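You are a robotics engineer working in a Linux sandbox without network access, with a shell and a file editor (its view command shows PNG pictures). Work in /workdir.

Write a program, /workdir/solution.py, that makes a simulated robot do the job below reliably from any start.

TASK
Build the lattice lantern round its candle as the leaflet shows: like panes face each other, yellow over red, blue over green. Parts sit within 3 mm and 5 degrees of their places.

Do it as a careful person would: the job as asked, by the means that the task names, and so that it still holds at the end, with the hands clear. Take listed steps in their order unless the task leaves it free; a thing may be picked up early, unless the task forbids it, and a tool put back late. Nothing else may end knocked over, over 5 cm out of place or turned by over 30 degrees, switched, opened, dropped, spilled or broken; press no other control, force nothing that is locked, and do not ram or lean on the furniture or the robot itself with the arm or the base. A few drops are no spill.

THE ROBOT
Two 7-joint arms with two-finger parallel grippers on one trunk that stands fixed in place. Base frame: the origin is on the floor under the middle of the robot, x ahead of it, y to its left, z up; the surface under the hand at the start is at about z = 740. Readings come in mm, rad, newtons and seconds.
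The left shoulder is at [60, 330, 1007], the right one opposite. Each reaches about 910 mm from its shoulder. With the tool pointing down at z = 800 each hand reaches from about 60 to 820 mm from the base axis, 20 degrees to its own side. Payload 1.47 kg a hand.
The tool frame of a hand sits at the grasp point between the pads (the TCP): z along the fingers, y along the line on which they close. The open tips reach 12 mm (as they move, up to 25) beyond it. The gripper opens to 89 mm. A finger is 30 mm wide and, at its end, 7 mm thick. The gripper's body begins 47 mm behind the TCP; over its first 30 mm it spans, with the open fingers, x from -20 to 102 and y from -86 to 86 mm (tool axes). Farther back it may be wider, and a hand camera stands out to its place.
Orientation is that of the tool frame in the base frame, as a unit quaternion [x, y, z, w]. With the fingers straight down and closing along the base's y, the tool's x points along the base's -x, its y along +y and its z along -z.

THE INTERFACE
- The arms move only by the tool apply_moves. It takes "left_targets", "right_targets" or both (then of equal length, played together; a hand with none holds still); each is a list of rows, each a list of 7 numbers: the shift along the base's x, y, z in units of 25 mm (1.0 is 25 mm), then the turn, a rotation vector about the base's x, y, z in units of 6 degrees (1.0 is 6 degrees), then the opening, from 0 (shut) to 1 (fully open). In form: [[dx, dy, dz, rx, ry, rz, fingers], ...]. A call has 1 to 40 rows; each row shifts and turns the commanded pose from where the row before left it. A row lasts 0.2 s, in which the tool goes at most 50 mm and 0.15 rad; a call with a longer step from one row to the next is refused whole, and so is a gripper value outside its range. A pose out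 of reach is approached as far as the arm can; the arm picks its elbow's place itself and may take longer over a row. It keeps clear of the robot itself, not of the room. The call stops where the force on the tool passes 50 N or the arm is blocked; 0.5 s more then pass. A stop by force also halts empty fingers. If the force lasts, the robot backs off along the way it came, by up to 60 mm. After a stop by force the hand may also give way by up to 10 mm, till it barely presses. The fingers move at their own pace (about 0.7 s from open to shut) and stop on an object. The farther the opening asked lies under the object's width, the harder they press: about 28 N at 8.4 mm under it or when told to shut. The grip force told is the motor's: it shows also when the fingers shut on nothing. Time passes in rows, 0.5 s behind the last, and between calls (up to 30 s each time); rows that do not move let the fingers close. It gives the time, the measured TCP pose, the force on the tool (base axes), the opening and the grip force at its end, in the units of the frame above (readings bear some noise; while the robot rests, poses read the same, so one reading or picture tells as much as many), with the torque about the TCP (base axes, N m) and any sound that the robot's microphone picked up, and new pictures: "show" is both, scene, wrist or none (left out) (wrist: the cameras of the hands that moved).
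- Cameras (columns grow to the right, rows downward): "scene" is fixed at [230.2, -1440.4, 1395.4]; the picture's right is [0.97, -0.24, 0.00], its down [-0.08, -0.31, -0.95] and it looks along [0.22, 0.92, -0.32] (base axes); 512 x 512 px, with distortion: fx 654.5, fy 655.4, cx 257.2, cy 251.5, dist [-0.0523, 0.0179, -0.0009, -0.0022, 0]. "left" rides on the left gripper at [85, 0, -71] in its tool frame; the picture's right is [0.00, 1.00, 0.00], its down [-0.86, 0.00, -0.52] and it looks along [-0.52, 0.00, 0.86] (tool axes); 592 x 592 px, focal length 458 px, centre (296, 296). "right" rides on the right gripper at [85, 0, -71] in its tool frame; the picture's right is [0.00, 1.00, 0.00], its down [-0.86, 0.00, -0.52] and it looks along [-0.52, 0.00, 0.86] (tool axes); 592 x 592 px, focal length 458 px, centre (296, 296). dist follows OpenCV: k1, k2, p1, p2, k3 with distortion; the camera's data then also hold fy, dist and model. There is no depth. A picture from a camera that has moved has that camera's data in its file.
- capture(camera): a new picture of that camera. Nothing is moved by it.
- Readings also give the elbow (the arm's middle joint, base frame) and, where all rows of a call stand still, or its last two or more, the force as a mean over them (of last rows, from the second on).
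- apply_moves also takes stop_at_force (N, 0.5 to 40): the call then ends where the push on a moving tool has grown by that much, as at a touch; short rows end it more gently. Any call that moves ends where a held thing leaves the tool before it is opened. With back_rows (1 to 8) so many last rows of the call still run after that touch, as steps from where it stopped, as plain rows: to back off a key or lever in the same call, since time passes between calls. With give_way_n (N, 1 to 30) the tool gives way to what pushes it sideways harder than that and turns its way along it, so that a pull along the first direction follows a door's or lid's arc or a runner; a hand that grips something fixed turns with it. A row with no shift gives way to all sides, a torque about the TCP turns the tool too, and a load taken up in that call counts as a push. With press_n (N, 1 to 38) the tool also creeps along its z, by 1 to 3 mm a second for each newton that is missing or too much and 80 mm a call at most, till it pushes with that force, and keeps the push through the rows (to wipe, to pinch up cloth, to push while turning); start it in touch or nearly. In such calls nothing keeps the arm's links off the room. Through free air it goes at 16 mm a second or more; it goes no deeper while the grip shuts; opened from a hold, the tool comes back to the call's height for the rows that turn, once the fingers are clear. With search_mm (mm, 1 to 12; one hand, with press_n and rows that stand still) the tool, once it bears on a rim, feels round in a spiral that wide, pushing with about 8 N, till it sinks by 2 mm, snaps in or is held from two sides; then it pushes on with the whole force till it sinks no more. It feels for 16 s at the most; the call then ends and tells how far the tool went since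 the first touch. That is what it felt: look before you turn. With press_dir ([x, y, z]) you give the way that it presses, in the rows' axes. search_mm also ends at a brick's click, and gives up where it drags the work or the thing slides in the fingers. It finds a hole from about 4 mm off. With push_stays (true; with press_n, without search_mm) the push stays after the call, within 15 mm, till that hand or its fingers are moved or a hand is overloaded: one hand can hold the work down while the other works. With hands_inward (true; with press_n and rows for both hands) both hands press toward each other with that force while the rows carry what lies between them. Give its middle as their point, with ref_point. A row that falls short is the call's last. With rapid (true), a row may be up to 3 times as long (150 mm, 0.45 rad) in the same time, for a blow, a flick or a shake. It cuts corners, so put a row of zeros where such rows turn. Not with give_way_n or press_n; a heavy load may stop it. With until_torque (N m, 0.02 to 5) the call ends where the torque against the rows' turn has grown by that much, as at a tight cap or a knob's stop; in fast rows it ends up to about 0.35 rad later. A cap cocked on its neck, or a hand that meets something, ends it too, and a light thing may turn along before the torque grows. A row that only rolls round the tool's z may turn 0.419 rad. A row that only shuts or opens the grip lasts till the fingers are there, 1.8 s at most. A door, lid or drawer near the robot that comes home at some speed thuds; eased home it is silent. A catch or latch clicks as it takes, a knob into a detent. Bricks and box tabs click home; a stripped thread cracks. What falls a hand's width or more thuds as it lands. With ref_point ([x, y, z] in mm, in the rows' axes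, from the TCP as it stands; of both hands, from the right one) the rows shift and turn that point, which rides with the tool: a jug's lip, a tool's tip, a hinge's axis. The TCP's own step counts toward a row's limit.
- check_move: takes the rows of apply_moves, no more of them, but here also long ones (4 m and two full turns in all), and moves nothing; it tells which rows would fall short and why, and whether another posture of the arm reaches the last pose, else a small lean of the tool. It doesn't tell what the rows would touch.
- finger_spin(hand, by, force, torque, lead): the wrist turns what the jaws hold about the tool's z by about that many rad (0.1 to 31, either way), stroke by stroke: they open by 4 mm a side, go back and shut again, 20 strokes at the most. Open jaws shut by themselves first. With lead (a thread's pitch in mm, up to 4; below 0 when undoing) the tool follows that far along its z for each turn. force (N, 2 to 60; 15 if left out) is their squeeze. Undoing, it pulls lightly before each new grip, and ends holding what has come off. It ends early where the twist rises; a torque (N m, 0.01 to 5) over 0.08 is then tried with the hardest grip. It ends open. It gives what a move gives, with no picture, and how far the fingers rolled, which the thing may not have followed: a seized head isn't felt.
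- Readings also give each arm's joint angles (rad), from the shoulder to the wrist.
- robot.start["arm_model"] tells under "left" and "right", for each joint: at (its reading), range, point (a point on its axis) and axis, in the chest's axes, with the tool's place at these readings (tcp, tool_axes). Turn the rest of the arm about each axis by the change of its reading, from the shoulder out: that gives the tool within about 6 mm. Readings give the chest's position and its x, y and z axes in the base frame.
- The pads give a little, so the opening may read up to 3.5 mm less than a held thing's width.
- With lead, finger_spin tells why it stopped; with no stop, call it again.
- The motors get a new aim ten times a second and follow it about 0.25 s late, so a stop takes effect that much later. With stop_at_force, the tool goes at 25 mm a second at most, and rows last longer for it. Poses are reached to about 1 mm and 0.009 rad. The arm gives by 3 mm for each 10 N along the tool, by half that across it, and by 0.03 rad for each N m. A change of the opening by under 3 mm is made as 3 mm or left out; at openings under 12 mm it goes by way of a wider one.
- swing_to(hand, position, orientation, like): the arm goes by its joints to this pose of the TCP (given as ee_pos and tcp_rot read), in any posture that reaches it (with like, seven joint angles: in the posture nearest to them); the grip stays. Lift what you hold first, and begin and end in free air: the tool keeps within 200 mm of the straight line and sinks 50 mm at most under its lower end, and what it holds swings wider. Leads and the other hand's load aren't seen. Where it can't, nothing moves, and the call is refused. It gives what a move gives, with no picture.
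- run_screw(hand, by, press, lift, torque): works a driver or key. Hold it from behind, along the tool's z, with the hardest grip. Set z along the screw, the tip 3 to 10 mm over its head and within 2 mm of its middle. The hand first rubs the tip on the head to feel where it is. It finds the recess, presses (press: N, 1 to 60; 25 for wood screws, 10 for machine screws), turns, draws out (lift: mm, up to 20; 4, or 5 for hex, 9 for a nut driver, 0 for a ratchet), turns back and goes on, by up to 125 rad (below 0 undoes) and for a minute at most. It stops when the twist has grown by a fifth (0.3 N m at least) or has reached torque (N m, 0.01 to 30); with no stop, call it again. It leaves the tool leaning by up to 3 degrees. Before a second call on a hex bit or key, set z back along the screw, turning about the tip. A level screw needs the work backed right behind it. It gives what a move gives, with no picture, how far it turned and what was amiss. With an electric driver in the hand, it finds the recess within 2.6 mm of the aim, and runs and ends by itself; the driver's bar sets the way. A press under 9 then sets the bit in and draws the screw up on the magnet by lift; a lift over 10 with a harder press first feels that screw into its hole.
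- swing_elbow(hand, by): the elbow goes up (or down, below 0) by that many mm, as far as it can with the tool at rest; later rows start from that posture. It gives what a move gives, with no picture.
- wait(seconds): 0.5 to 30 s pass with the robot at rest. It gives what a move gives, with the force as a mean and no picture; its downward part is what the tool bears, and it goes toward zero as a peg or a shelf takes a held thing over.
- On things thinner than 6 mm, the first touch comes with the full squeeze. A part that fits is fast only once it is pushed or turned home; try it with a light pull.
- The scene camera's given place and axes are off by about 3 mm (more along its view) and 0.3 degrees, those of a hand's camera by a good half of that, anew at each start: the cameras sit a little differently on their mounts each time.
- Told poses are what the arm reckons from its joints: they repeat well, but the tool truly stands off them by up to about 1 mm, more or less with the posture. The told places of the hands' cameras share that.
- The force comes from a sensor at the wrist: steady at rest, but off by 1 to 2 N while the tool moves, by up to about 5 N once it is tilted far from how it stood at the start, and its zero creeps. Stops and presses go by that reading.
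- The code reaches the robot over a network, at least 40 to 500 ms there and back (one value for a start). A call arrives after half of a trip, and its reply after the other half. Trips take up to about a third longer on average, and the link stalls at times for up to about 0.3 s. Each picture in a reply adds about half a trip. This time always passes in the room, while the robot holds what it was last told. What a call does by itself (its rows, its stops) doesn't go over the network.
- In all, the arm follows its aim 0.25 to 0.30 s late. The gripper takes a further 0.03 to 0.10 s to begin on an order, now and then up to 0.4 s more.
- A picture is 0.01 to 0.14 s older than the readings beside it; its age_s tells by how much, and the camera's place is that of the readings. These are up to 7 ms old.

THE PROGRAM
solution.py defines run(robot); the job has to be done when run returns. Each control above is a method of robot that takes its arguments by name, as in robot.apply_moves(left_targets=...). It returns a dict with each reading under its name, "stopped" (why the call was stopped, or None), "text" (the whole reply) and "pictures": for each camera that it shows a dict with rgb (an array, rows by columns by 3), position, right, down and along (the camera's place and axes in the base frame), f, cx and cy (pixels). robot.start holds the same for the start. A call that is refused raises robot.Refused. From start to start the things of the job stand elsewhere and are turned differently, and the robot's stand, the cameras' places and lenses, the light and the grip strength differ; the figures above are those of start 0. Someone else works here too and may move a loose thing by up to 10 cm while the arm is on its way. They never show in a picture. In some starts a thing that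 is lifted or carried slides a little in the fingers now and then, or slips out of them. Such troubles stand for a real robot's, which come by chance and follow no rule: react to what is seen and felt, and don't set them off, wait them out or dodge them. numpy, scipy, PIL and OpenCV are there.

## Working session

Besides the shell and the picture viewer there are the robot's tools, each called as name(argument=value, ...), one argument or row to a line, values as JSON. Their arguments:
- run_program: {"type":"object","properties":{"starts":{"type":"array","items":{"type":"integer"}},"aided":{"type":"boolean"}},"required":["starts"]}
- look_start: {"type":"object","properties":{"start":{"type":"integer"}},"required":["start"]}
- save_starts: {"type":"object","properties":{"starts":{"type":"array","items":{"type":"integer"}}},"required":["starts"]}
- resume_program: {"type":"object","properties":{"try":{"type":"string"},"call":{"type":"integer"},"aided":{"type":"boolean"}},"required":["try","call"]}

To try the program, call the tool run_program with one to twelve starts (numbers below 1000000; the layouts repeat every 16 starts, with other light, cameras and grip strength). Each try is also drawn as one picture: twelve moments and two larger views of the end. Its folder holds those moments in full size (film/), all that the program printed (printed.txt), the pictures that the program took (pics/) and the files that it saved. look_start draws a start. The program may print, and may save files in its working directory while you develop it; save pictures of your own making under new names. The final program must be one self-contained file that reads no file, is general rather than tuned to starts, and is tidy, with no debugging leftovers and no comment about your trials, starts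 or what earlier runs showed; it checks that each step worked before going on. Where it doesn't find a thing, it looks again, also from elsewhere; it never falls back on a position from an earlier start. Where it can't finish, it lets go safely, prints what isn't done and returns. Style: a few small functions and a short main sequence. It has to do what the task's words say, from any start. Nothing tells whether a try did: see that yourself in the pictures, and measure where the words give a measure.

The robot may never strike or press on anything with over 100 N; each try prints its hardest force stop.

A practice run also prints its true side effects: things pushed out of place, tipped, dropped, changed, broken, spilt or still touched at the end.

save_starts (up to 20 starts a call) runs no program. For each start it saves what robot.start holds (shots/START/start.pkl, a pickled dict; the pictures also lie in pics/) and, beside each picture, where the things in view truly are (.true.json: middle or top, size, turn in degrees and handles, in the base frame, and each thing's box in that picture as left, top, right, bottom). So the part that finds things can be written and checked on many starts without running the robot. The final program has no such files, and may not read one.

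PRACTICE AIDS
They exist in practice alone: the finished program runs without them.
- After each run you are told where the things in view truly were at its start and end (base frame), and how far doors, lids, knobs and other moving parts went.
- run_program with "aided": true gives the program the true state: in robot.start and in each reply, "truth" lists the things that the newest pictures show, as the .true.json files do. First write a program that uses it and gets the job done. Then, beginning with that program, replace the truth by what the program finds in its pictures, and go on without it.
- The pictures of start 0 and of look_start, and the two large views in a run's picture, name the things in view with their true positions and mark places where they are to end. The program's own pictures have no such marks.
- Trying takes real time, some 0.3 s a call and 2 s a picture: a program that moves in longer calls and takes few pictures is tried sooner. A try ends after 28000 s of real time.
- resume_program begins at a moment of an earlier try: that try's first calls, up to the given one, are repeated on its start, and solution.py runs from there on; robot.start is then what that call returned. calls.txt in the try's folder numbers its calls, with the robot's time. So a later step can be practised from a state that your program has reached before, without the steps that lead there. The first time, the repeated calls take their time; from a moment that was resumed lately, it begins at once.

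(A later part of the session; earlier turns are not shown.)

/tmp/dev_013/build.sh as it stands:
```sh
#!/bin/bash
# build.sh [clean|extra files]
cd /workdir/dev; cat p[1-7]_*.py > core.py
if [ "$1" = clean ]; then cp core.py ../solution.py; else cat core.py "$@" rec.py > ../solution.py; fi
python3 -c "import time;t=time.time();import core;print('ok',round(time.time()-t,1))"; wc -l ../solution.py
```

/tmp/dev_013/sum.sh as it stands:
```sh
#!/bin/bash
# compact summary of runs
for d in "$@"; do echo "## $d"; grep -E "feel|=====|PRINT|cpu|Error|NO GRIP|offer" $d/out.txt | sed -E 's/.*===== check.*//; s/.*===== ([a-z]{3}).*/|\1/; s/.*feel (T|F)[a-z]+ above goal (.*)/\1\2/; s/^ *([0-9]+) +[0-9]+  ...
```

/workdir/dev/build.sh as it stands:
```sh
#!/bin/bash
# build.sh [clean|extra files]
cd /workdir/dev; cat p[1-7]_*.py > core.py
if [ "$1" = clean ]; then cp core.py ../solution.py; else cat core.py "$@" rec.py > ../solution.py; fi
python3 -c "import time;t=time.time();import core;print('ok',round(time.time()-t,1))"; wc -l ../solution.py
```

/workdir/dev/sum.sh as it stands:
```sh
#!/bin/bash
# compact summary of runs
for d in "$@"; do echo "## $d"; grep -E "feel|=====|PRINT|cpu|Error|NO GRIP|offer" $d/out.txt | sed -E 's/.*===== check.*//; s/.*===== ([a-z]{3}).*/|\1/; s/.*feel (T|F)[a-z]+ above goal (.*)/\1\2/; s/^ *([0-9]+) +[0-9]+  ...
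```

run_program(
  starts=[49,50,51,52,53,55,56,58,59,60,61,63],
  aided=true,
)

```text
start 49: the program ran to its end; ended at 2617 s after 1216 calls; force stops 1, the hardest at 50 N; side effects: none; picture: runs/025_start49/film.png
truly, at the start (base frame, mm): lantern base middle [613.0, 154.0, 758.0], turned -47.0 degrees; grooved post middle [609.0, 503.0, 818.0], turned -89.0 degrees; grooved post middle [610.0, 447.0, 818.0], turned -89.0 degrees; grooved post middle [611.0, 391.0, 818.0], turned -89.0 degrees; grooved post middle [612.0, 335.0, 818.0], turned -89.0 degrees; red pane middle [568.0, -213.0, 774.0], turned -86.0 degrees; yellow pane middle [561.0, -103.0, 774.0], turned -86.0 degrees; cross rail middle [354.0, 525.0, 757.0], turned 124.0 degrees; green pane middle [641.0, -98.0, 774.0], turned -86.0 degrees; blue pane middle [608.0, -210.0, 774.0], turned -86.0 degrees; cross rail middle [667.0, 355.0, 746.0], turned -89.0 degrees; red pane middle [601.0, -100.0, 774.0], turned -86.0 degrees; yellow pane middle [648.0, -207.0, 774.0], turned -86.0 degrees; cross rail middle [439.0, 384.0, 757.0], turned 19.0 degrees; green pane middle [528.0, -215.0, 774.0], turned -86.0 degrees; blue pane middle [521.0, -106.0, 774.0], turned -86.0 degrees
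truly, at the end (base frame, mm): lantern base middle [542.0, 81.0, 758.0], turned -47.0 degrees; grooved post middle [486.0, 83.0, 823.0], turned -136.0 degrees; grooved post middle [545.0, 138.0, 823.0], turned -137.0 degrees; grooved post middle [599.0, 80.0, 824.0], turned -137.0 degrees; grooved post middle [541.0, 25.0, 823.0], turned -137.0 degrees; red pane middle [570.0, 53.0, 792.0], turned -137.0 degrees; yellow pane middle [571.0, 53.0, 854.0], turned -137.0 degrees; cross rail middle [516.0, 111.0, 823.0], turned 43.0 degrees; green pane middle [514.0, 54.0, 792.0], turned -47.0 degrees; blue pane middle [514.0, 54.0, 854.0], turned 133.0 degrees; cross rail middle [514.0, 54.0, 823.0], turned 133.0 degrees; red pane middle [515.0, 112.0, 792.0], turned -137.0 degrees; yellow pane middle [516.0, 111.0, 854.0], turned -137.0 degrees; cross rail middle [571.0, 53.0, 823.0], turned -137.0 degrees; top frame middle [543.0, 82.0, 886.0], turned -137.0 degrees; brass roof middle [543.0, 82.0, 915.0], turned -137.0 degrees
The lantern is built.

start 50: the program ran to its end; ended at 1735 s after 990 calls; force stops 0; side effects: none; picture: runs/025_start50/film.png
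truly, at the start (base frame, mm): lantern base middle [631.0, -22.0, 758.0], turned -5.0 degrees; grooved post middle [729.0, 363.0, 818.0], turned -90.0 degrees; grooved post middle [728.0, 307.0, 818.0], turned -90.0 degrees; grooved post middle [728.0, 251.0, 818.0], turned -90.0 degrees; grooved post middle [728.0, 195.0, 818.0], turned -90.0 degrees; red pane middle [648.0, -325.0, 774.0], turned -88.0 degrees; yellow pane middle [644.0, -215.0, 774.0], turned -88.0 degrees; cross rail middle [648.0, 200.0, 757.0], turned 84.0 degrees; green pane middle [724.0, -212.0, 774.0], turned -88.0 degrees; blue pane middle [688.0, -323.0, 774.0], turned -88.0 degrees; cross rail middle [460.0, 384.0, 754.0], turned 22.0 degrees; red pane middle [684.0, -213.0, 774.0], turned -88.0 degrees; yellow pane middle [728.0, -322.0, 774.0], turned -88.0 degrees; cross rail middle [554.0, 149.0, 754.0], turned -30.0 degrees; green pane middle [608.0, -326.0, 774.0], turned -88.0 degrees; blue pane middle [604.0, -216.0, 774.0], turned -88.0 degrees
truly, at the end (base frame, mm): lantern base middle [599.0, -2.0, 758.0], turned -5.0 degrees; grooved post middle [556.0, -38.0, 824.0], turned -95.0 degrees; grooved post middle [563.0, 42.0, 824.0], turned -95.0 degrees; grooved post middle [636.0, -45.0, 824.0], turned -95.0 degrees; grooved post middle [643.0, 35.0, 823.0], turned -95.0 degrees; red pane middle [560.0, 2.0, 792.0], turned 85.0 degrees; yellow pane middle [560.0, 2.0, 854.0], turned -95.0 degrees; cross rail middle [604.0, 38.0, 823.0], turned 176.0 degrees; green pane middle [604.0, 38.0, 792.0], turned 175.0 degrees; blue pane middle [604.0, 39.0, 854.0], turned -5.0 degrees; cross rail middle [561.0, 2.0, 823.0], turned -95.0 degrees; top frame middle [601.0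, -2.0, 886.0], turned 85.0 degrees; brass roof middle [601.0, -2.0, 915.0], turned -3.0 degrees; teal cloth middle [529.0, -625.0, 758.0], its own corners [[511.0, -619.0, 741.0], [466.0, -555.0, 755.0], [518.0, -523.0, 749.0], [606.0, -706.0, 741.0]], 30% lying open; pane board middle [604.0, -271.0, 751.0], turned -88.0 degrees; post board middle [616.0, 279.0, 751.0], turned -90.0 degrees
The lantern is built.

start 51: the program ran to its end; ended at 717 s after 349 calls; force stops 0; side effects: none; picture: runs/025_start51/film.png
truly, at the start (base frame, mm): lantern base middle [645.0, -8.0, 758.0], turned -149.0 degrees; grooved post middle [722.0, 349.0, 818.0], turned -90.0 degrees; grooved post middle [722.0, 293.0, 818.0], turned -90.0 degrees; grooved post middle [722.0, 237.0, 818.0], turned -90.0 degrees; grooved post middle [722.0, 181.0, 818.0], turned -90.0 degrees; red pane middle [657.0, -391.0, 774.0], turned -100.0 degrees; yellow pane middle [675.0, -282.0, 774.0], turned -100.0 degrees; cross rail middle [542.0, 167.0, 757.0], turned 149.0 degrees; green pane middle [754.0, -296.0, 774.0], turned -100.0 degrees; blue pane middle [696.0, -397.0, 774.0], turned -100.0 degrees; cross rail middle [637.0, 125.0, 746.0], turned -179.0 degrees; red pane middle [715.0, -289.0, 774.0], turned -100.0 degrees; yellow pane middle [735.0, -404.0, 774.0], turned -100.0 degrees; cross rail middle [456.0, 152.0, 755.0], turned -12.0 degrees; green pane middle [617.0, -384.0, 774.0], turned -100.0 degrees; blue pane middle [636.0, -275.0, 774.0], turned -100.0 degrees
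truly, at the end (base frame, mm): lantern base middle [602.0, 1.0, 758.0], turned -149.0 degrees; grooved post middle [722.0, 349.0, 818.0], turned -90.0 degrees; grooved post middle [722.0, 293.0, 818.0], turned -90.0 degrees; grooved post middle [722.0, 237.0, 818.0], turned -90.0 degrees; grooved post middle [722.0, 181.0, 818.0], turned -90.0 degrees; red pane middle [657.0, -391.0, 774.0], turned -100.0 degrees; yellow pane middle [675.0, -282.0, 774.0], turned -100.0 degrees; cross rail middle [542.0, 167.0, 757.0], turned 149.0 degrees; green pane middle [754.0, -296.0, 774.0], turned -100.0 degrees; blue pane middle [696.0, -397.0, 774.0], turned -100.0 degrees; cross rail middle [637.0, 125.0, 746.0], turned -179.0 degrees; red pane middle [715.0, -289.0, 774.0], turned -100.0 degrees; yellow pane middle [735.0, -404.0, 774.0], turned -100.0 degrees; cross rail middle [456.0, 152.0, 755.0], turned -12.0 degrees; green pane middle [617.0, -384.0, 774.0], turned -100.0 degrees; blue pane middle [636.0, -275.0, 774.0], turned -100.0 degrees
    ^^^^^^^^^^^^^^^^^^^^^^^^^^^^^^^
RuntimeError: dev abort

start 52: the program ran to its end; ended at 1713 s after 960 calls; force stops 0; side effects: lantern high2 on the floor; picture: runs/025_start52/film.png
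truly, at the start (base frame, mm): lantern base middle [494.0, 140.0, 758.0], turned -144.0 degrees; grooved post middle [628.0, 547.0, 818.0], turned -84.0 degrees; grooved post middle [633.0, 491.0, 818.0], turned -84.0 degrees; grooved post middle [639.0, 435.0, 818.0], turned -84.0 degrees; grooved post middle [645.0, 379.0, 818.0], turned -84.0 degrees; red pane middle [564.0, -158.0, 774.0], turned -90.0 degrees; yellow pane middle [564.0, -48.0, 774.0], turned -90.0 degrees; cross rail middle [409.0, 543.0, 757.0], turned 173.0 degrees; green pane middle [644.0, -48.0, 774.0], turned -90.0 degrees; blue pane middle [604.0, -158.0, 774.0], turned -90.0 degrees; cross rail middle [422.0, 424.0, 757.0], turned 43.0 degrees; red pane middle [604.0, -48.0, 774.0], turned -90.0 degrees; yellow pane middle [644.0, -158.0, 774.0], turned -90.0 degrees; cross rail middle [387.0, 476.0, 757.0], turned -16.0 degrees; green pane middle [524.0, -158.0, 774.0], turned -90.0 degrees; blue pane middle [524.0, -48.0, 774.0], turned -90.0 degrees
truly, at the end (base frame, mm): lantern base middle [494.0, 140.0, 758.0], turned -144.0 degrees; grooved post middle [550.0, 131.0, 823.0], turned -146.0 degrees; grooved post middle [485.0, 84.0, 823.0], turned -143.0 degrees; grooved post middle [438.0, 148.0, 824.0], turned -144.0 degrees; grooved post middle [503.0, 196.0, 824.0], turned -144.0 degrees; red pane middle [470.0, 173.0, 792.0], turned -144.0 degrees; yellow pane middle [471.0, 173.0, 854.0], turned -144.0 degrees; cross rail middle [517.0, 108.0, 823.0], turned -143.0 degrees; green pane middle [527.0, 164.0, 792.0], turned -54.0 degrees; blue pane middle [526.0, 163.0, 854.0], turned -54.0 degrees; cross rail middle [462.0, 117.0, 823.0], turned -54.0 degrees; red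 pane middle [517.0, 108.0, 792.0], turned -143.0 degrees; cross rail middle [471.0, 172.0, 823.0], turned 36.0 degrees; green pane middle [462.0, 116.0, 792.0], turned -54.0 degrees; blue pane middle [461.0, 116.0, 854.0], turned -54.0 degrees; cross rail middle [527.0, 164.0, 823.0], turned -54.0 degrees
    ^^^^^^^^^^^^^^^^^^^^^^^^^^^^^^^
RuntimeError: dev abort

start 53: the program ran to its end; ended at 2003 s after 1129 calls; force stops 0; side effects: none; picture: runs/025_start53/film.png
truly, at the start (base frame, mm): lantern base middle [513.0, -13.0, 758.0], turned 156.0 degrees; grooved post middle [622.0, 349.0, 818.0], turned -90.0 degrees; grooved post middle [622.0, 293.0, 818.0], turned -90.0 degrees; grooved post middle [622.0, 237.0, 818.0], turned -90.0 degrees; grooved post middle [622.0, 181.0, 818.0], turned -90.0 degrees; red pane middle [573.0, -330.0, 774.0], turned -92.0 degrees; yellow pane middle [577.0, -220.0, 774.0], turned -92.0 degrees; cross rail middle [385.0, 121.0, 746.0], turned -10.0 degrees; green pane middle [657.0, -223.0, 774.0], turned -92.0 degrees; blue pane middle [613.0, -332.0, 774.0], turned -92.0 degrees; cross rail middle [522.0, 151.0, 757.0], turned 169.0 degrees; red pane middle [617.0, -222.0, 774.0], turned -92.0 degrees; yellow pane middle [653.0, -333.0, 774.0], turned -92.0 degrees; cross rail middle [351.0, 260.0, 747.0], turned 103.0 degrees; green pane middle [533.0, -329.0, 774.0], turned -92.0 degrees; blue pane middle [537.0, -219.0, 774.0], turned -92.0 degrees
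truly, at the end (base frame, mm): lantern base middle [513.0, -13.0, 758.0], turned 156.0 degrees; grooved post middle [493.0, 40.0, 823.0], turned -113.0 degrees; grooved post middle [461.0, -33.0, 824.0], turned -114.0 degrees; grooved post middle [534.0, -65.0, 824.0], turned -114.0 degrees; grooved post middle [566.0, 8.0, 824.0], turned -114.0 degrees; red pane middle [477.0, 4.0, 792.0], turned -113.0 degrees; yellow pane middle [477.0, 4.0, 854.0], turned -113.0 degrees; cross rail middle [478.0, 4.0, 823.0], turned 66.0 degrees; green pane middle [530.0, 24.0, 792.0], turned 156.0 degrees; blue pane middle [530.0, 24.0, 854.0], turned 156.0 degrees; cross rail middle [530.0, 24.0, 823.0], turned -24.0 degrees; green pane middle [498.0, -50.0, 792.0], turned 156.0 degrees; blue pane middle [498.0, -49.0, 854.0], turned 156.0 degrees; cross rail middle [498.0, -50.0, 823.0], turned -24.0 degrees; top frame middle [514.0, -12.0, 886.0], turned 157.0 degrees; brass roof middle [514.0, -13.0, 915.0], turned -24.0 degrees
The lantern is built.

start 55: the program ran to its end; ended at 1768 s after 848 calls; force stops 0; side effects: none; picture: runs/025_start55/film.png
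truly, at the start (base frame, mm): lantern base middle [614.0, -29.0, 758.0], turned 48.0 degrees; grooved post middle [666.0, 311.0, 818.0], turned -90.0 degrees; grooved post middle [666.0, 255.0, 818.0], turned -90.0 degrees; grooved post middle [666.0, 199.0, 818.0], turned -90.0 degrees; grooved post middle [666.0, 143.0, 818.0], turned -90.0 degrees; red pane middle [631.0, -438.0, 774.0], turned -85.0 degrees; yellow pane middle [621.0, -329.0, 774.0], turned -85.0 degrees; cross rail middle [468.0, 250.0, 757.0], turned -177.0 degrees; green pane middle [701.0, -322.0, 774.0], turned -85.0 degrees; blue pane middle [671.0, -435.0, 774.0], turned -85.0 degrees; cross rail middle [498.0, 166.0, 757.0], turned 59.0 degrees; red pane middle [661.0, -325.0, 774.0], turned -85.0 degrees; yellow pane middle [711.0, -431.0, 774.0], turned -85.0 degrees; cross rail middle [416.0, 313.0, 757.0], turned -47.0 degrees; green pane middle [591.0, -442.0, 774.0], turned -85.0 degrees; blue pane middle [581.0, -332.0, 774.0], turned -85.0 degrees
truly, at the end (base frame, mm): lantern base middle [587.0, -11.0, 758.0], turned 48.0 degrees; grooved post middle [584.0, 46.0, 823.0], turned -131.0 degrees; grooved post middle [530.0, -14.0, 824.0], turned -132.0 degrees; grooved post middle [644.0, -8.0, 824.0], turned -132.0 degrees; red pane middle [557.0, 17.0, 792.0], turned 48.0 degrees; yellow pane middle [558.0, 16.0, 854.0], turned 48.0 degrees; green pane middle [614.0, 19.0, 792.0], turned -42.0 degrees; blue pane middle [614.0, 19.0, 854.0], turned -42.0 degrees; cross rail middle [614.0, 19.0, 823.0], turned -42.0 degrees; cross rail middle [558.0, 16.0, 823.0], turned 48.0 degrees; top frame middle [587.0, -10.0, 886.0], turned -42.0 degrees; brass roof middle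 [587.0, -11.0, 915.0], turned -132.0 degrees; pane board middle [584.0, -387.0, 751.0], turned -85.0 degrees; post board middle [554.0, 227.0, 751.0], turned -90.0 degrees; teal cloth middle [479.0, -676.0, 758.0], its own corners [[461.0, -669.0, 741.0], [416.0, -605.0, 755.0], [468.0, -573.0, 749.0], [556.0, -756.0, 741.0]], 30% lying open
The lantern is built.

start 56: the program ran to its end; ended at 2379 s after 1155 calls; force stops 0; side effects: none; picture: runs/025_start56/film.png
truly, at the start (base frame, mm): lantern base middle [585.0, 66.0, 758.0], turned -105.0 degrees; grooved post middle [757.0, 422.0, 818.0], turned -87.0 degrees; grooved post middle [760.0, 366.0, 818.0], turned -87.0 degrees; grooved post middle [762.0, 310.0, 818.0], turned -87.0 degrees; grooved post middle [765.0, 254.0, 818.0], turned -87.0 degrees; red pane middle [695.0, -277.0, 774.0], turned -102.0 degrees; yellow pane middle [719.0, -169.0, 774.0], turned -102.0 degrees; cross rail middle [678.0, 303.0, 757.0], turned 1.0 degrees; green pane middle [797.0, -187.0, 774.0], turned -102.0 degrees; blue pane middle [734.0, -285.0, 774.0], turned -102.0 degrees; cross rail middle [601.0, 245.0, 757.0], turned -63.0 degrees; red pane middle [758.0, -178.0, 774.0], turned -102.0 degrees; yellow pane middle [773.0, -294.0, 774.0], turned -102.0 degrees; cross rail middle [508.0, 346.0, 757.0], turned -173.0 degrees; green pane middle [656.0, -268.0, 774.0], turned -102.0 degrees; blue pane middle [680.0, -161.0, 774.0], turned -102.0 degrees
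truly, at the end (base frame, mm): lantern base middle [568.0, 40.0, 758.0], turned -105.0 degrees; grooved post middle [596.0, -9.0, 824.0], turned -106.0 degrees; grooved post middle [540.0, 89.0, 824.0], turned -104.0 degrees; grooved post middle [519.0, 12.0, 823.0], turned -105.0 degrees; grooved post middle [618.0, 68.0, 824.0], turned -105.0 degrees; red pane middle [530.0, 51.0, 792.0], turned -107.0 degrees; yellow pane middle [35.0, 232.0, 48.0], turned -65.0 degrees; green pane middle [579.0, 79.0, 792.0], turned 165.0 degrees; blue pane middle [580.0, 79.0, 854.0], turned -15.0 degrees; cross rail middle [557.0, 1.0, 823.0], turned -15.0 degrees; yellow pane middle [530.0, 51.0, 854.0], turned -106.0 degrees; cross rail middle [530.0, 51.0, 823.0], turned 73.0 degrees; green pane middle [557.0, 2.0, 792.0], turned 165.0 degrees; blue pane middle [558.0, 2.0, 854.0], turned 164.0 degrees; cross rail middle [607.0, 30.0, 823.0], turned -105.0 degrees; top frame middle [559.0, -240.0, 757.0], turned 79.0 degrees
    ^^^^^^^^^^^^^^^^^^^^^^^^^^^^^^^
RuntimeError: dev abort

start 58: the program ran to its end; ended at 754 s after 347 calls; force stops 0; side effects: none; picture: runs/025_start58/film.png
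truly, at the start (base frame, mm): lantern base middle [684.0, -9.0, 758.0], turned 70.0 degrees; grooved post middle [722.0, 349.0, 818.0], turned -90.0 degrees; grooved post middle [722.0, 293.0, 818.0], turned -90.0 degrees; grooved post middle [722.0, 237.0, 818.0], turned -90.0 degrees; grooved post middle [722.0, 181.0, 818.0], turned -90.0 degrees; red pane middle [680.0, -332.0, 774.0], turned -75.0 degrees; yellow pane middle [652.0, -226.0, 774.0], turned -75.0 degrees; cross rail middle [523.0, 287.0, 757.0], turned -105.0 degrees; green pane middle [729.0, -205.0, 774.0], turned -75.0 degrees; blue pane middle [719.0, -322.0, 774.0], turned -75.0 degrees; cross rail middle [542.0, 149.0, 757.0], turned 88.0 degrees; red pane middle [690.0, -216.0, 774.0], turned -75.0 degrees; yellow pane middle [757.0, -312.0, 774.0], turned -75.0 degrees; cross rail middle [451.0, 402.0, 746.0], turned 76.0 degrees; green pane middle [641.0, -342.0, 774.0], turned -75.0 degrees; blue pane middle [613.0, -236.0, 774.0], turned -75.0 degrees
truly, at the end (base frame, mm): lantern base middle [599.0, -3.0, 758.0], turned 70.0 degrees; grooved post middle [722.0, 349.0, 818.0], turned -90.0 degrees; grooved post middle [722.0, 293.0, 818.0], turned -90.0 degrees; grooved post middle [722.0, 237.0, 818.0], turned -90.0 degrees; grooved post middle [722.0, 181.0, 818.0], turned -90.0 degrees; red pane middle [680.0, -332.0, 774.0], turned -75.0 degrees; yellow pane middle [652.0, -226.0, 774.0], turned -75.0 degrees; cross rail middle [523.0, 287.0, 757.0], turned -105.0 degrees; green pane middle [729.0, -205.0, 774.0], turned -75.0 degrees; blue pane middle [719.0, -322.0, 774.0], turned -75.0 degrees; cross rail middle [542.0, 149.0, 757.0], turned 88.0 degrees; red pane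 middle [690.0, -216.0, 774.0], turned -75.0 degrees; yellow pane middle [757.0, -312.0, 774.0], turned -75.0 degrees; cross rail middle [451.0, 402.0, 746.0], turned 76.0 degrees; green pane middle [641.0, -342.0, 774.0], turned -75.0 degrees; blue pane middle [613.0, -236.0, 774.0], turned -75.0 degrees
    ^^^^^^^^^^^^^^^^^^^^^^^^^^^^^^^
RuntimeError: dev abort

start 59: the program ran to its end; ended at 2064 s after 1147 calls; force stops 0; side effects: none; picture: runs/025_start59/film.png
truly, at the start (base frame, mm): lantern base middle [611.0, 30.0, 758.0], turned -29.0 degrees; grooved post middle [722.0, 418.0, 818.0], turned -87.0 degrees; grooved post middle [725.0, 362.0, 818.0], turned -87.0 degrees; grooved post middle [728.0, 306.0, 818.0], turned -87.0 degrees; grooved post middle [731.0, 250.0, 818.0], turned -87.0 degrees; red pane middle [654.0, -298.0, 774.0], turned -97.0 degrees; yellow pane middle [668.0, -189.0, 774.0], turned -97.0 degrees; cross rail middle [500.0, 185.0, 746.0], turned -1.0 degrees; green pane middle [747.0, -199.0, 774.0], turned -97.0 degrees; blue pane middle [694.0, -303.0, 774.0], turned -97.0 degrees; cross rail middle [594.0, 219.0, 757.0], turned -91.0 degrees; red pane middle [707.0, -194.0, 774.0], turned -97.0 degrees; yellow pane middle [734.0, -308.0, 774.0], turned -97.0 degrees; cross rail middle [460.0, 314.0, 747.0], turned -80.0 degrees; green pane middle [615.0, -293.0, 774.0], turned -97.0 degrees; blue pane middle [628.0, -184.0, 774.0], turned -97.0 degrees
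truly, at the end (base frame, mm): lantern base middle [590.0, 10.0, 758.0], turned -29.0 degrees; grooved post middle [535.0, -5.0, 823.0], turned -120.0 degrees; grooved post middle [575.0, 65.0, 824.0], turned -119.0 degrees; grooved post middle [605.0, -45.0, 823.0], turned -120.0 degrees; grooved post middle [645.0, 25.0, 823.0], turned -119.0 degrees; red pane middle [555.0, 30.0, 792.0], turned -119.0 degrees; yellow pane middle [555.0, 31.0, 854.0], turned -120.0 degrees; cross rail middle [555.0, 30.0, 823.0], turned 60.0 degrees; green pane middle [610.0, 45.0, 792.0], turned 151.0 degrees; blue pane middle [609.0, 45.0, 854.0], turned 150.0 degrees; yellow pane middle [625.0, -9.0, 854.0], turned -120.0 degrees; cross rail middle [610.0, 45.0, 823.0], turned -30.0 degrees; blue pane middle [570.0, -25.0, 854.0], turned 150.0 degrees; top frame middle [582.0, -17.0, 897.0], turned 96.0 degrees; brass roof middle [582.0, 394.0, 780.0], turned 144.0 degrees; teal cloth middle [529.0, -575.0, 758.0], its own corners [[511.0, -569.0, 741.0], [466.0, -505.0, 755.0], [518.0, -473.0, 749.0], [606.0, -656.0, 741.0]], 30% lying open
    ^^^^^^^^^^^^^^^^^^^^^^^^^^^^^^^
RuntimeError: dev abort

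start 60: the program did not end by itself; ended at 100 s after 63 calls; force stops 0; side effects: none; picture: runs/025_start60/film.png
truly, at the start (base frame, mm): lantern base middle [494.0, 103.0, 758.0], turned -10.0 degrees; grooved post middle [622.0, 499.0, 818.0], turned -90.0 degrees; grooved post middle [622.0, 443.0, 818.0], turned -90.0 degrees; grooved post middle [622.0, 387.0, 818.0], turned -90.0 degrees; grooved post middle [622.0, 331.0, 818.0], turned -90.0 degrees; red pane middle [559.0, -227.0, 774.0], turned -93.0 degrees; yellow pane middle [565.0, -117.0, 774.0], turned -93.0 degrees; cross rail middle [436.0, 370.0, 757.0], turned -50.0 degrees; green pane middle [645.0, -122.0, 774.0], turned -93.0 degrees; blue pane middle [599.0, -229.0, 774.0], turned -93.0 degrees; cross rail middle [590.0, 279.0, 746.0], turned 166.0 degrees; red pane middle [605.0, -119.0, 774.0], turned -93.0 degrees; yellow pane middle [639.0, -231.0, 774.0], turned -93.0 degrees; cross rail middle [410.0, 441.0, 757.0], turned 135.0 degrees; green pane middle [519.0, -225.0, 774.0], turned -93.0 degrees; blue pane middle [525.0, -115.0, 774.0], turned -93.0 degrees
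truly, at the end (base frame, mm): lantern base middle [494.0, 103.0, 758.0], turned -10.0 degrees; grooved post middle [622.0, 499.0, 818.0], turned -90.0 degrees; grooved post middle [622.0, 443.0, 818.0], turned -90.0 degrees; grooved post middle [622.0, 387.0, 818.0], turned -90.0 degrees; grooved post middle [622.0, 331.0, 818.0], turned -90.0 degrees; red pane middle [559.0, -227.0, 774.0], turned -93.0 degrees; yellow pane middle [565.0, -117.0, 774.0], turned -93.0 degrees; cross rail middle [436.0, 370.0, 757.0], turned -50.0 degrees; green pane middle [645.0, -122.0, 774.0], turned -93.0 degrees; blue pane middle [599.0, -229.0, 774.0], turned -93.0 degrees; cross rail middle [590.0, 279.0, 746.0], turned 166.0 degrees; red pane middle [605.0, -119.0, 774.0], turned -93.0 degrees; yellow pane middle [639.0, -231.0, 774.0], turned -93.0 degrees; cross rail middle [410.0, 441.0, 757.0], turned 135.0 degrees; green pane middle [519.0, -225.0, 774.0], turned -93.0 degrees; blue pane middle [525.0, -115.0, 774.0], turned -93.0 degrees

start 61: the program ran to its end; ended at 1942 s after 1014 calls; force stops 0; side effects: none; picture: runs/025_start61/film.png
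truly, at the start (base frame, mm): lantern base middle [468.0, -24.0, 758.0], turned 34.0 degrees; grooved post middle [617.0, 347.0, 818.0], turned -87.0 degrees; grooved post middle [621.0, 291.0, 818.0], turned -87.0 degrees; grooved post middle [624.0, 236.0, 818.0], turned -87.0 degrees; grooved post middle [627.0, 180.0, 818.0], turned -87.0 degrees; red pane middle [566.0, -340.0, 774.0], turned -89.0 degrees; yellow pane middle [564.0, -230.0, 774.0], turned -89.0 degrees; cross rail middle [391.0, 171.0, 757.0], turned -72.0 degrees; green pane middle [644.0, -229.0, 774.0], turned -89.0 degrees; blue pane middle [606.0, -340.0, 774.0], turned -89.0 degrees; cross rail middle [465.0, 154.0, 757.0], turned 147.0 degrees; red pane middle [604.0, -230.0, 774.0], turned -89.0 degrees; yellow pane middle [646.0, -339.0, 774.0], turned -89.0 degrees; cross rail middle [383.0, 323.0, 757.0], turned -77.0 degrees; green pane middle [526.0, -341.0, 774.0], turned -89.0 degrees; blue pane middle [524.0, -231.0, 774.0], turned -89.0 degrees
truly, at the end (base frame, mm): lantern base middle [468.0, -24.0, 758.0], turned 34.0 degrees; grooved post middle [479.0, 31.0, 824.0], turned -146.0 degrees; grooved post middle [412.0, -12.0, 824.0], turned -147.0 degrees; grooved post middle [458.0, -80.0, 824.0], turned -146.0 degrees; grooved post middle [525.0, -34.0, 824.0], turned -146.0 degrees; red pane middle [446.0, 9.0, 792.0], turned 34.0 degrees; yellow pane middle [446.0, 10.0, 854.0], turned -148.0 degrees; cross rail middle [446.0, 9.0, 823.0], turned 33.0 degrees; green pane middle [502.0, -2.0, 792.0], turned -56.0 degrees; blue pane middle [502.0, -1.0, 854.0], turned 125.0 degrees; cross rail middle [436.0, -47.0, 823.0], turned 125.0 degrees; red pane middle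 [491.0, -57.0, 792.0], turned -145.0 degrees; yellow pane middle [492.0, -57.0, 854.0], turned 35.0 degrees; green pane middle [436.0, -48.0, 792.0], turned 124.0 degrees; blue pane middle [436.0, -47.0, 854.0], turned -55.0 degrees; cross rail middle [492.0, -57.0, 823.0], turned -145.0 degrees
    ^^^^^^^^^^^^^^^^^^^^^^^^^^^^^^^
RuntimeError: dev abort

start 63: the program ran to its end; ended at 1454 s after 625 calls; force stops 0; side effects: none; picture: runs/025_start63/film.png
truly, at the start (base frame, mm): lantern base middle [583.0, 12.0, 758.0], turned 26.0 degrees; grooved post middle [677.0, 398.0, 818.0], turned -93.0 degrees; grooved post middle [674.0, 342.0, 818.0], turned -93.0 degrees; grooved post middle [672.0, 286.0, 818.0], turned -93.0 degrees; grooved post middle [669.0, 230.0, 818.0], turned -93.0 degrees; red pane middle [596.0, -320.0, 774.0], turned -92.0 degrees; yellow pane middle [599.0, -210.0, 774.0], turned -92.0 degrees; cross rail middle [482.0, 335.0, 757.0], turned -118.0 degrees; green pane middle [679.0, -213.0, 774.0], turned -92.0 degrees; blue pane middle [636.0, -321.0, 774.0], turned -92.0 degrees; cross rail middle [490.0, 240.0, 757.0], turned 67.0 degrees; red pane middle [639.0, -211.0, 774.0], turned -92.0 degrees; yellow pane middle [676.0, -323.0, 774.0], turned -92.0 degrees; cross rail middle [576.0, 301.0, 757.0], turned 3.0 degrees; green pane middle [556.0, -318.0, 774.0], turned -92.0 degrees; blue pane middle [559.0, -209.0, 774.0], turned -92.0 degrees
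truly, at the end (base frame, mm): lantern base middle [584.0, 12.0, 758.0], turned 26.0 degrees; grooved post middle [637.0, -6.0, 823.0], turned 116.0 degrees; grooved post middle [530.0, 30.0, 823.0], turned -154.0 degrees; grooved post middle [602.0, 66.0, 823.0], turned -154.0 degrees; grooved post middle [566.0, -41.0, 823.0], turned -154.0 degrees; red pane middle [566.0, 48.0, 792.0], turned -153.0 degrees; yellow pane middle [599.0, -210.0, 774.0], turned -92.0 degrees; cross rail middle [482.0, 335.0, 757.0], turned -118.0 degrees; green pane middle [679.0, -213.0, 774.0], turned -92.0 degrees; blue pane middle [636.0, -321.0, 774.0], turned -92.0 degrees; cross rail middle [490.0, 240.0, 757.0], turned 67.0 degrees; red pane middle [626.0, 26.0, 792.0], turned 66.0 degrees; yellow pane middle [676.0, -323.0, 774.0], turned -92.0 degrees; cross rail middle [576.0, 301.0, 757.0], turned 3.0 degrees; green pane middle [556.0, -318.0, 774.0], turned -92.0 degrees; blue pane middle [559.0, -209.0, 774.0], turned -92.0 degrees
    ^^^^^^^^^^^^^^^^^^^^^^^^^^^^^^^
RuntimeError: dev abort
```

```bash
cd /workdir; bash dev/build.sh clean; bash dev/sum.sh runs/025_*
```

```text
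ok 1.2
1637 ../solution.py
## runs/025_start49
F0.0 T7.7 |can |pos |pos |pos |pos |red |red |gre |gre <404 INJ 82.> |gre HO <469 green pane has slipped out of the fingers.> |gre <527 left 1 (left hand): the fo> |gre HO |rai |rai |rai |rai HO |blu |blu |yel |yel |top <963 right 7 (right hand): the > |top <1025 INJ 217.> |top |roo <1130 INJ 234.> |roo <1215 The lantern is built.> n1216 t2617 cpu170 

## runs/025_start50
F0.0 T7.5 |can |pos |pos |pos |pos |red |red |gre <366 INJ 56.> |gre HO |gre NG |rai NG |rai |rai |rai |blu |blu |yel |yel T49.7 T48.8 |top <860 right 8 (right hand): the > |top |roo <989 The lantern is built.> n990 t1735 cpu138 

## runs/025_start51
<82 right 5 (right hand): the > F0.0 T7.1 |can <178 INJ 30.> |can <236 candle notthere.> |can <292 candle notthere.> |can <348 candle notthere.> if _S['fails']>=5: raise RuntimeError('dev abort') RuntimeError: dev abort n349 t717 cpu164 

## runs/025_start52
|can HO |pos |pos |pos |pos |red F-8.0 |red |gre |gre |rai NG |rai NG <471 rail has moved.> |rai NG |rai NG |rai NG NG T8.8 |blu |blu |yel |yel <778 INJ 114.> |yel HO <843 yellow pane has slipped out of the fingers.> |yel <883 no yellow pane is to be seen.> |yel <921 no yellow pane is to be seen.> |yel <959 no yellow pane is to be seen.> if _S['fails']>=5: raise RuntimeError('dev abort') RuntimeError: dev abort n960 t1713 cpu165 

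## runs/025_start53
|can |pos |pos |pos |pos |red |red |gre <330 INJ 108.> |gre HO |gre |rai NG HO |rai NG <564 INJ 119.> |rai NG HO |rai NG NG NG |rai NG NG T7.9 |blu |blu |yel |yel |top <944 INJ 165.> |top |roo <1043 roof has moved.> |roo <1128 The lantern is built.> n1129 t2003 cpu174 

## runs/025_start55
F0.0 T8.0 |can |pos |pos |pos |pos |red |red |gre |gre |rai NG |rai |rai |rai |blu |blu |yel |yel |top <718 INJ 137.> |top |roo <847 The lantern is built.> n848 t1768 cpu134 

## runs/025_start56
F0.0 T9.0 |can <117 INJ 46.> |can |pos |pos |pos |pos |red |red |gre |gre |rai |rai |rai |rai |blu |blu <681 INJ 134.> |blu <741 left 4 (left hand): the he> |blu |yel <834 INJ 24.> |yel NG T49.0 |yel NG NG T12.7 <973 right arm stopped short (out of reach).> |yel NG HO <1038 yellow pane has slipped out of the fingers.> |yel <1078 no yellow pane is to be seen.> |yel <1116 no yellow pane is to be seen.> |yel <1154 no yellow pane is to be seen.> if _S['fails']>=5: raise RuntimeError('dev abort') RuntimeError: dev abort n1155 t2379 cpu189 

## runs/025_start58
F0.0 T7.6 |can NG <119 INJ 86.> |can <177 candle notthere.> |can <233 candle notthere.> |can <289 candle notthere.> |can NG <346 candle notthere.> if _S['fails']>=5: raise RuntimeError('dev abort') RuntimeError: dev abort n347 t754 cpu166 

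## runs/025_start59
F0.0 T7.9 |can <117 INJ 72.> |can HO |pos |pos |pos |pos |red |red |gre |gre |rai NG <530 INJ 75.> |rai NG HO |rai NG NG |rai NG |rai NG NG T8.6 |blu |blu <826 right 5 (right hand): the > |blu |yel |yel |top <992 INJ 48.> |top <1032 no top frame is to be seen.> |top <1070 no top frame is to be seen.> |top <1108 no top frame is to be seen.> |top <1146 no top frame is to be seen.> if _S['fails']>=5: raise RuntimeError('dev abort') RuntimeError: dev abort n1147 t2064 cpu163 

## runs/025_start60

## runs/025_start61
|can <83 INJ 77.> |can HO |pos |pos |pos |pos |red |red |gre |gre |rai <495 INJ 136.> |rai |rai |rai |rai HO |blu |blu |yel |yel |top <858 INJ 37.> |top <899 no top frame is to be seen.> |top <937 no top frame is to be seen.> |top <975 no top frame is to be seen.> |top <1013 no top frame is to be seen.> if _S['fails']>=5: raise RuntimeError('dev abort') RuntimeError: dev abort n1014 t1942 cpu166 

## runs/025_start63
|can T6.2 |pos |pos T10.6 |pos |pos <248 left 8 (left hand): the he> |pos |red |red <394 INJ 135.> |red NG NG NG <453 there is no room to take the red pane.> |red NG NG NG <510 there is no room to take the red pane.> |red NG NG NG <567 there is no room to take the red pane.> |red NG NG NG <624 there is no room to take the red pane.> if _S['fails']>=5: raise RuntimeError('dev abort') RuntimeError: dev abort n625 t1454 cpu232 
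```

```bash
cd /workdir; ls -la runs/025_start60; cat runs/025_start60/printed.txt; tail -4 runs/025_start60/out.txt | cut -c1-250; tail -3 runs/025_start60/calls.txt; free -m; cat dev/lg.sh; bash dev/lg.sh 025_start49 443 530 | cut -c1-200; bash dev/lg.sh 025_start52 817 845| cut -c1-200;  bash dev/lg.sh 025_start56 873 1040| cut -c1-200
```

```text
total 1356
drwxr-xr-x   4 agent agent    4096 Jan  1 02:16 .
drwxr-xr-x 102 agent agent    4096 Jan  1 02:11 ..
-rw-r--r--   1 agent agent    1226 Jan  1  1970 calls.txt
drwxr-xr-x   2 agent agent    4096 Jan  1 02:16 film
-rw-r--r--   1 agent agent 1275009 Jan  1  1970 film.png
-rw-r--r--   1 agent agent    1508 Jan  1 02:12 out.txt
drwxr-xr-x   2 agent agent    4096 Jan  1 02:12 pics
-rw-r--r--   1 agent agent       0 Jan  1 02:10 printed.txt
-rw-r--r--   1 agent agent   82748 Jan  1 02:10 solution.py
  11    18   swing l [ 649.4  129.6 1050.3] [ 0.4  0.  -0.1] [0.34, 0.58, -0.02, 1.0, 0.01, 1.56, 1.92] [0.33, 0.58, 0.0, 1.01, 0.0, 1.56, 1.92]
  38    49 parts #0 19 base [494.1 102.3 766.2] y79.8 t0.0 top(402,-204,754|0) roo(535,447,758|0) pos(622,498,817|0) pos(623,442,818|0) pos(622,386,817|0) pos(622,330,818|0) can(515,305,768|0) blu(599,-230,774|0) blu(526,-115,774|0) yel(566,-117,774|
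  50    81 calib right off [ 0.8 -1.  -0.2] [ 2.2  1.1 -2.8] [-0.17, -0.13, 0.15] [494.1 102.3 768. ] y79.8 t0.0 [0.76, 0.74, 0.78, 0.76] ERR [ 0.1 -0.7  0.5] -0 tilt0
  63   100 calib left off [ 0.1 -0.8  1.1] [ 1.5 -0.1 -1.4] [-0.04, -0.26, 0.01] [494.1 102.3 768. ] y79.7 t0.0 [0.76, 0.73, 0.77, 0.78] ERR [ 0.1 -0.7  0.5] -0 tilt0
61 99.3 s swing_to
62 100.0 s apply_moves
63 100.1 s capture
               total        used        free      shared  buff/cache   available
Mem:            3984         371        3410          13         454        3612
Swap:              0           0           0
#!/bin/bash
# lg.sh run from to
awk -v a=$2 -v b=$3 '$1>=a && $1<=b' /workdir/runs/$1/out.txt | grep -v -E "${X:-parts #|lantern #}" | sed -E 's/\[0\.[0-9]+(, 0\.[0-9]+)*\]//; s/^ *([0-9]+) +[0-9]+/\1/; s/ +/ /g' | cut -c1-${W:-170}
444 ===== green pane [40. -0. 24.]
454 measure #64 green pane [463.9 10.1 742.7] y129.6 t90.0 d0.5 s0.64 ERR [-3.1 0.1 0.7] -0 tilt90
454 pane [463.9 10.1 742.7] y129.6 t90.0 ERR [-3.1 0.1 0.7] -0 tilt90 rack [ 582.2 -156.8 740. ] y3.8 t0.0
459 last look #65 [465.1 10.8 742.7] y-50.3 t90.0 s0.66 ERR [-1.9 0.8 0.7] -0 tilt90
462 grasped left op 68.9 cost 36 depth 3.2 use pass lean 0 roll 78
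464 weight 0.6 green pane
464 offer [450. 150. 950.] -2.5
467 ! swing l [ 440. 207.9 1034.2] F [ 1.3 1.2 -2. ] op 0.0 ['heard: thud', 'stopped (left hand): the held thing left the tool; the commanded pose is now the measured one
467 swing l [ 452.9 149.7 1070.3] [-12.9 58.2 -36.1] [0.19, -0.07, -0.03, 1.91, 0.25, 1.56, -2.37] [0.17, 0.21, 0.02, 2.28, 1.72, 1.45, -2.5]
469 PRINT Setback: the green pane has slipped out of the fingers.
509 ===== green pane [40. -0. 24.]
519 measure #67 green pane [393.7 149.7 742.5] y157.0 t90.0 d0.2 s0.66 ERR [-2.3 -1.3 0.5] 0 tilt90
519 pane [393.7 149.7 742.5] y157.0 t90.0 ERR [-2.3 -1.3 0.5] 0 tilt90 rack [ 581.9 -156.6 740. ] y3.9 t0.0
524 last look #68 [394.5 151.3 742.5] y-22.8 t90.0 s0.70 ERR [-1.5 0.3 0.5] 0 tilt90
527 ! apply l [400.2 148.8 769.4] F [-0.4 0.1 3.9] op 10.8 ['stops so far: 1, the hardest at 50 N', 'stopped in row 1 (left hand): the force on the tool passed its limit 
527 PRINT Setback: the left arm stopped short (stopped in row 1 (left hand): the force on the tool passed its limit at 50 N (the readings are from after the stop); the co
528 ! apply l [399.5 149.5 806.3] F [ 0.1 -0.2 -0.7] op 0.0 ['stops so far: 1, the hardest at 50 N', 'stopped in row 3 (left hand): the held thing left the tool; the comm
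529 ! apply l [399.2 149.6 949.6] F [-0.2 0. 0.1] op 0.0 ['stops so far: 1, the hardest at 50 N']
530 ! apply l [399.1 149.5 948.7] F [ 0.1 0. -0.1] op 88.8 ['stops so far: 1, the hardest at 50 N']
818 ===== yellow pane [ -0. -40. 86.]
828 measure #128 yellow pane [628. 68.7 743. ] y1.2 t90.0 d0.6 s0.66 ERR [-3. 0.7 1. ] 0 tilt90
828 pane [628. 68.7 743. ] y1.2 t90.0 ERR [-3. 0.7 1. ] 0 tilt90 rack [ 580.5 -103.4 740. ] y-0.1 t0.0
833 last look #129 [628.9 69.2 743. ] y1.2 t90.0 s0.71 ERR [-2.1 1.2 1. ] 0 tilt90
836 grasped left op 68.8 cost 20 depth 4.7 use pass lean 0 roll 116
838 weight 0.3 yellow pane
838 offer [450. 30. 970.] -2.5
841 ! swing l [ 415.6 114.8 1034.9] F [ 0.6 -0.2 -2.9] op 0.0 ['heard: thud', 'stopped (left hand): the held thing left the tool; the commanded pose is now the measured o
841 swing l [ 452.1 30.4 1070.9] [-36.5 84.4 -36. ] [0.4, -0.1, 0.05, 1.94, 0.16, 1.45, -2.34] [0.17, 0.21, 0.02, 2.28, 1.72, 1.45, -2.5]
842 ! apply l [ 452.2 30.7 1073.7] F [ 1. -0.3 0.2] op 0.0 ['heard: thud']
843 PRINT Setback: the yellow pane has slipped out of the fingers.
875 ===== yellow pane [ 0. 40. 86.]
875 NO GRIP yellow pane [725.7 -61. 742.7] y92.2 t90.0
884 measure #125 yellow pane [ 775. -294. 773.5] y77.6 t0.0 d1.6 s0.69 ERR [ 2. -0. -0.5] -0 tilt0
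884 pane [ 775. -294. 774.] y77.6 t0.0 ERR [ 2. -0. 0.] -0 tilt0 rack [ 728.1 -227.3 740. ] y-12.4 t0.0
889 last look #126 [ 775.1 -293.7 774. ] y-102.4 t0.0 s0.67 ERR [ 2.1 0.3 -0. ] -0 tilt0
892 grasped right op 4.1 cost 6 depth 19.0 use seat lean 6 roll 103
894 weight 0.3 yellow pane
897 held #127 [-0.1 -0.1 -0.3] [-0.1 -0.3 0.1] s0.72 ERR [1.4 0. 0.2] -0 tilt0
901 held #129 [-0.2 -0. 0.1] [-0. -0.2 0. ] s0.63 ERR [ 2. -0.2 0.6] -1 tilt0
903 ! apply r [530.6 48.5 933.7] F [-0.5 0.2 1.3] op 4.1 []
903 feel True above goal 49.0
905 held #131 [ 0.1 0. -0. ] [-0. 0.1 0.1] s0.69 ERR [1.7 0.2 0.4] -1 tilt0
906 NOT HOME
910 held #132 [ 0. 0.1 -0.1] [ 0.1 -0. -0.1] s0.74 ERR [ 1.9 -0.2 0.3] -0 tilt1
914 held #134 [-0. 0.1 0. ] [ 0.2 0. -0.1] s0.67 ERR [2.6 0. 0.7] -0 tilt0
916 ! apply r [530.7 48.1 884.5] F [-1. 0. 1.6] op 4.1 []
916 feel True above goal -0.2
918 ===== yellow pane [ -0. -40. 86.]
918 NO GRIP yellow pane [725.7 -61. 742.7] y92.2 t90.0
928 measure #136 yellow pane [724. -61.3 742.8] y92.8 t90.0 d1.7 s0.65 ERR [ 0. -0.3 0.8] -0 tilt90
928 pane [724. -61.3 742.8] y92.8 t90.0 ERR [ 0. -0.3 0.8] -0 tilt90 rack [ 728.2 -227.9 740. ] y-12.4 t0.0
928 NO GRIP yellow pane [724. -61.3 742.8] y92.8 t90.0
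937 measure #137 yellow pane [723.9 -61.4 743. ] y92.8 t90.0 d0.2 s0.64 ERR [-0.1 -0.4 1. ] -0 tilt90
937 pane [723.9 -61.4 743. ] y92.8 t90.0 ERR [-0.1 -0.4 1. ] -0 tilt90 rack [ 728.2 -228. 740. ] y-12.4 t0.0
942 last look #138 [725.3 -61.1 743. ] y92.9 t90.0 s0.59 ERR [ 1.3 -0.1 1. ] -0 tilt90
945 grasped right op 48.0 cost 82 depth 3.5 use set lean 0 roll 109
947 weight -0.7 yellow pane
948 ! swing r [ 668.7 -338.8 952.7] F [-3.1 -1.4 2.6] op 0.0 ['heard: thud', 'stopped (right hand): the held thing left the tool; the commanded pose is now the measured o
948 swing r [ 618.4 -410.4 946.1] [50.3 71.6 6.6] [-0.04, 0.46, 0.04, 1.47, -0.02, 1.17, -1.63] [-0.14, 0.34, 0.0, 1.67, 0.0, 1.14, -1.76]
952 ! apply r [ 619.5 -410.9 767.8] F [-1. 0.3 1.2] op 0.0 []
952 feel True above goal 12.7
955 put down [ 620. -410. 742.] y92.9 t90.0
965 measure #139 yellow pane [ 637.2 -398.8 742.4] y65.6 t90.0 d20.5 s0.64 ERR [0.2 0.2 0.4] -0 tilt90
965 pane [ 637.2 -398.8 742.4] y65.6 t90.0 ERR [0.2 0.2 0.4] -0 tilt90 rack [ 728.2 -228. 740. ] y-12.4 t0.0
970 last look #140 [ 637.1 -398.9 742.4] y65.9 t90.0 s0.66 ERR [0.1 0.1 0.4] -0 tilt90
973 PRINT Setback: the right arm stopped short (out of reach).
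974 ! apply r [ 635.2 -399.1 803.6] F [-1.1 0.7 0.6] op 0.0 ['stopped in row 3 (right hand): the held thing left the tool; the commanded pose is now the measured one']
1014 ===== yellow pane [ -0. -40. 86.]
1014 NO GRIP yellow pane [ 636.9 -407.3 741.1] y66.6 t93.5
1023 measure #142 yellow pane [ 635.2 -406.7 742.4] y65.6 t90.0 d2.2 s0.62 ERR [0.2 0.3 0.4] -0 tilt90
1023 pane [ 635.2 -406.7 742.4] y65.6 t90.0 ERR [0.2 0.3 0.4] -0 tilt90 rack [ 728.7 -227.7 740. ] y-12.4 t0.0
1028 last look #143 [ 635.1 -406.5 742.4] y65.7 t90.0 s0.67 ERR [0.1 0.5 0.4] -0 tilt90
1031 grasped right op 68.7 cost 48 depth 3.2 use pass lean 0 roll 196
1033 weight 0.4 yellow pane
1033 offer [540. -90. 930.] -2.5
1036 ! swing r [ 484. -123. 1018.3] F [-0.4 -0.7 -1.6] op 0.0 ['heard: thud', 'stopped (right hand): the held thing left the tool; the commanded pose is now the measured 
1036 swing r [ 538.4 -90.4 1069.6] [-54.4 -32.6 -51.3] [0.06, 0.21, 0.13, 1.7, 0.52, 1.59, -2.18] [0.17, 0.21, 0.02, 2.28, 1.72, 1.45, -2.5]
1037 ! apply r [ 538.4 -89.6 1072.9] F [-0.7 -0.5 0.7] op 0.0 ['heard: thud']
1038 PRINT Setback: the yellow pane has slipped out of the fingers.
```

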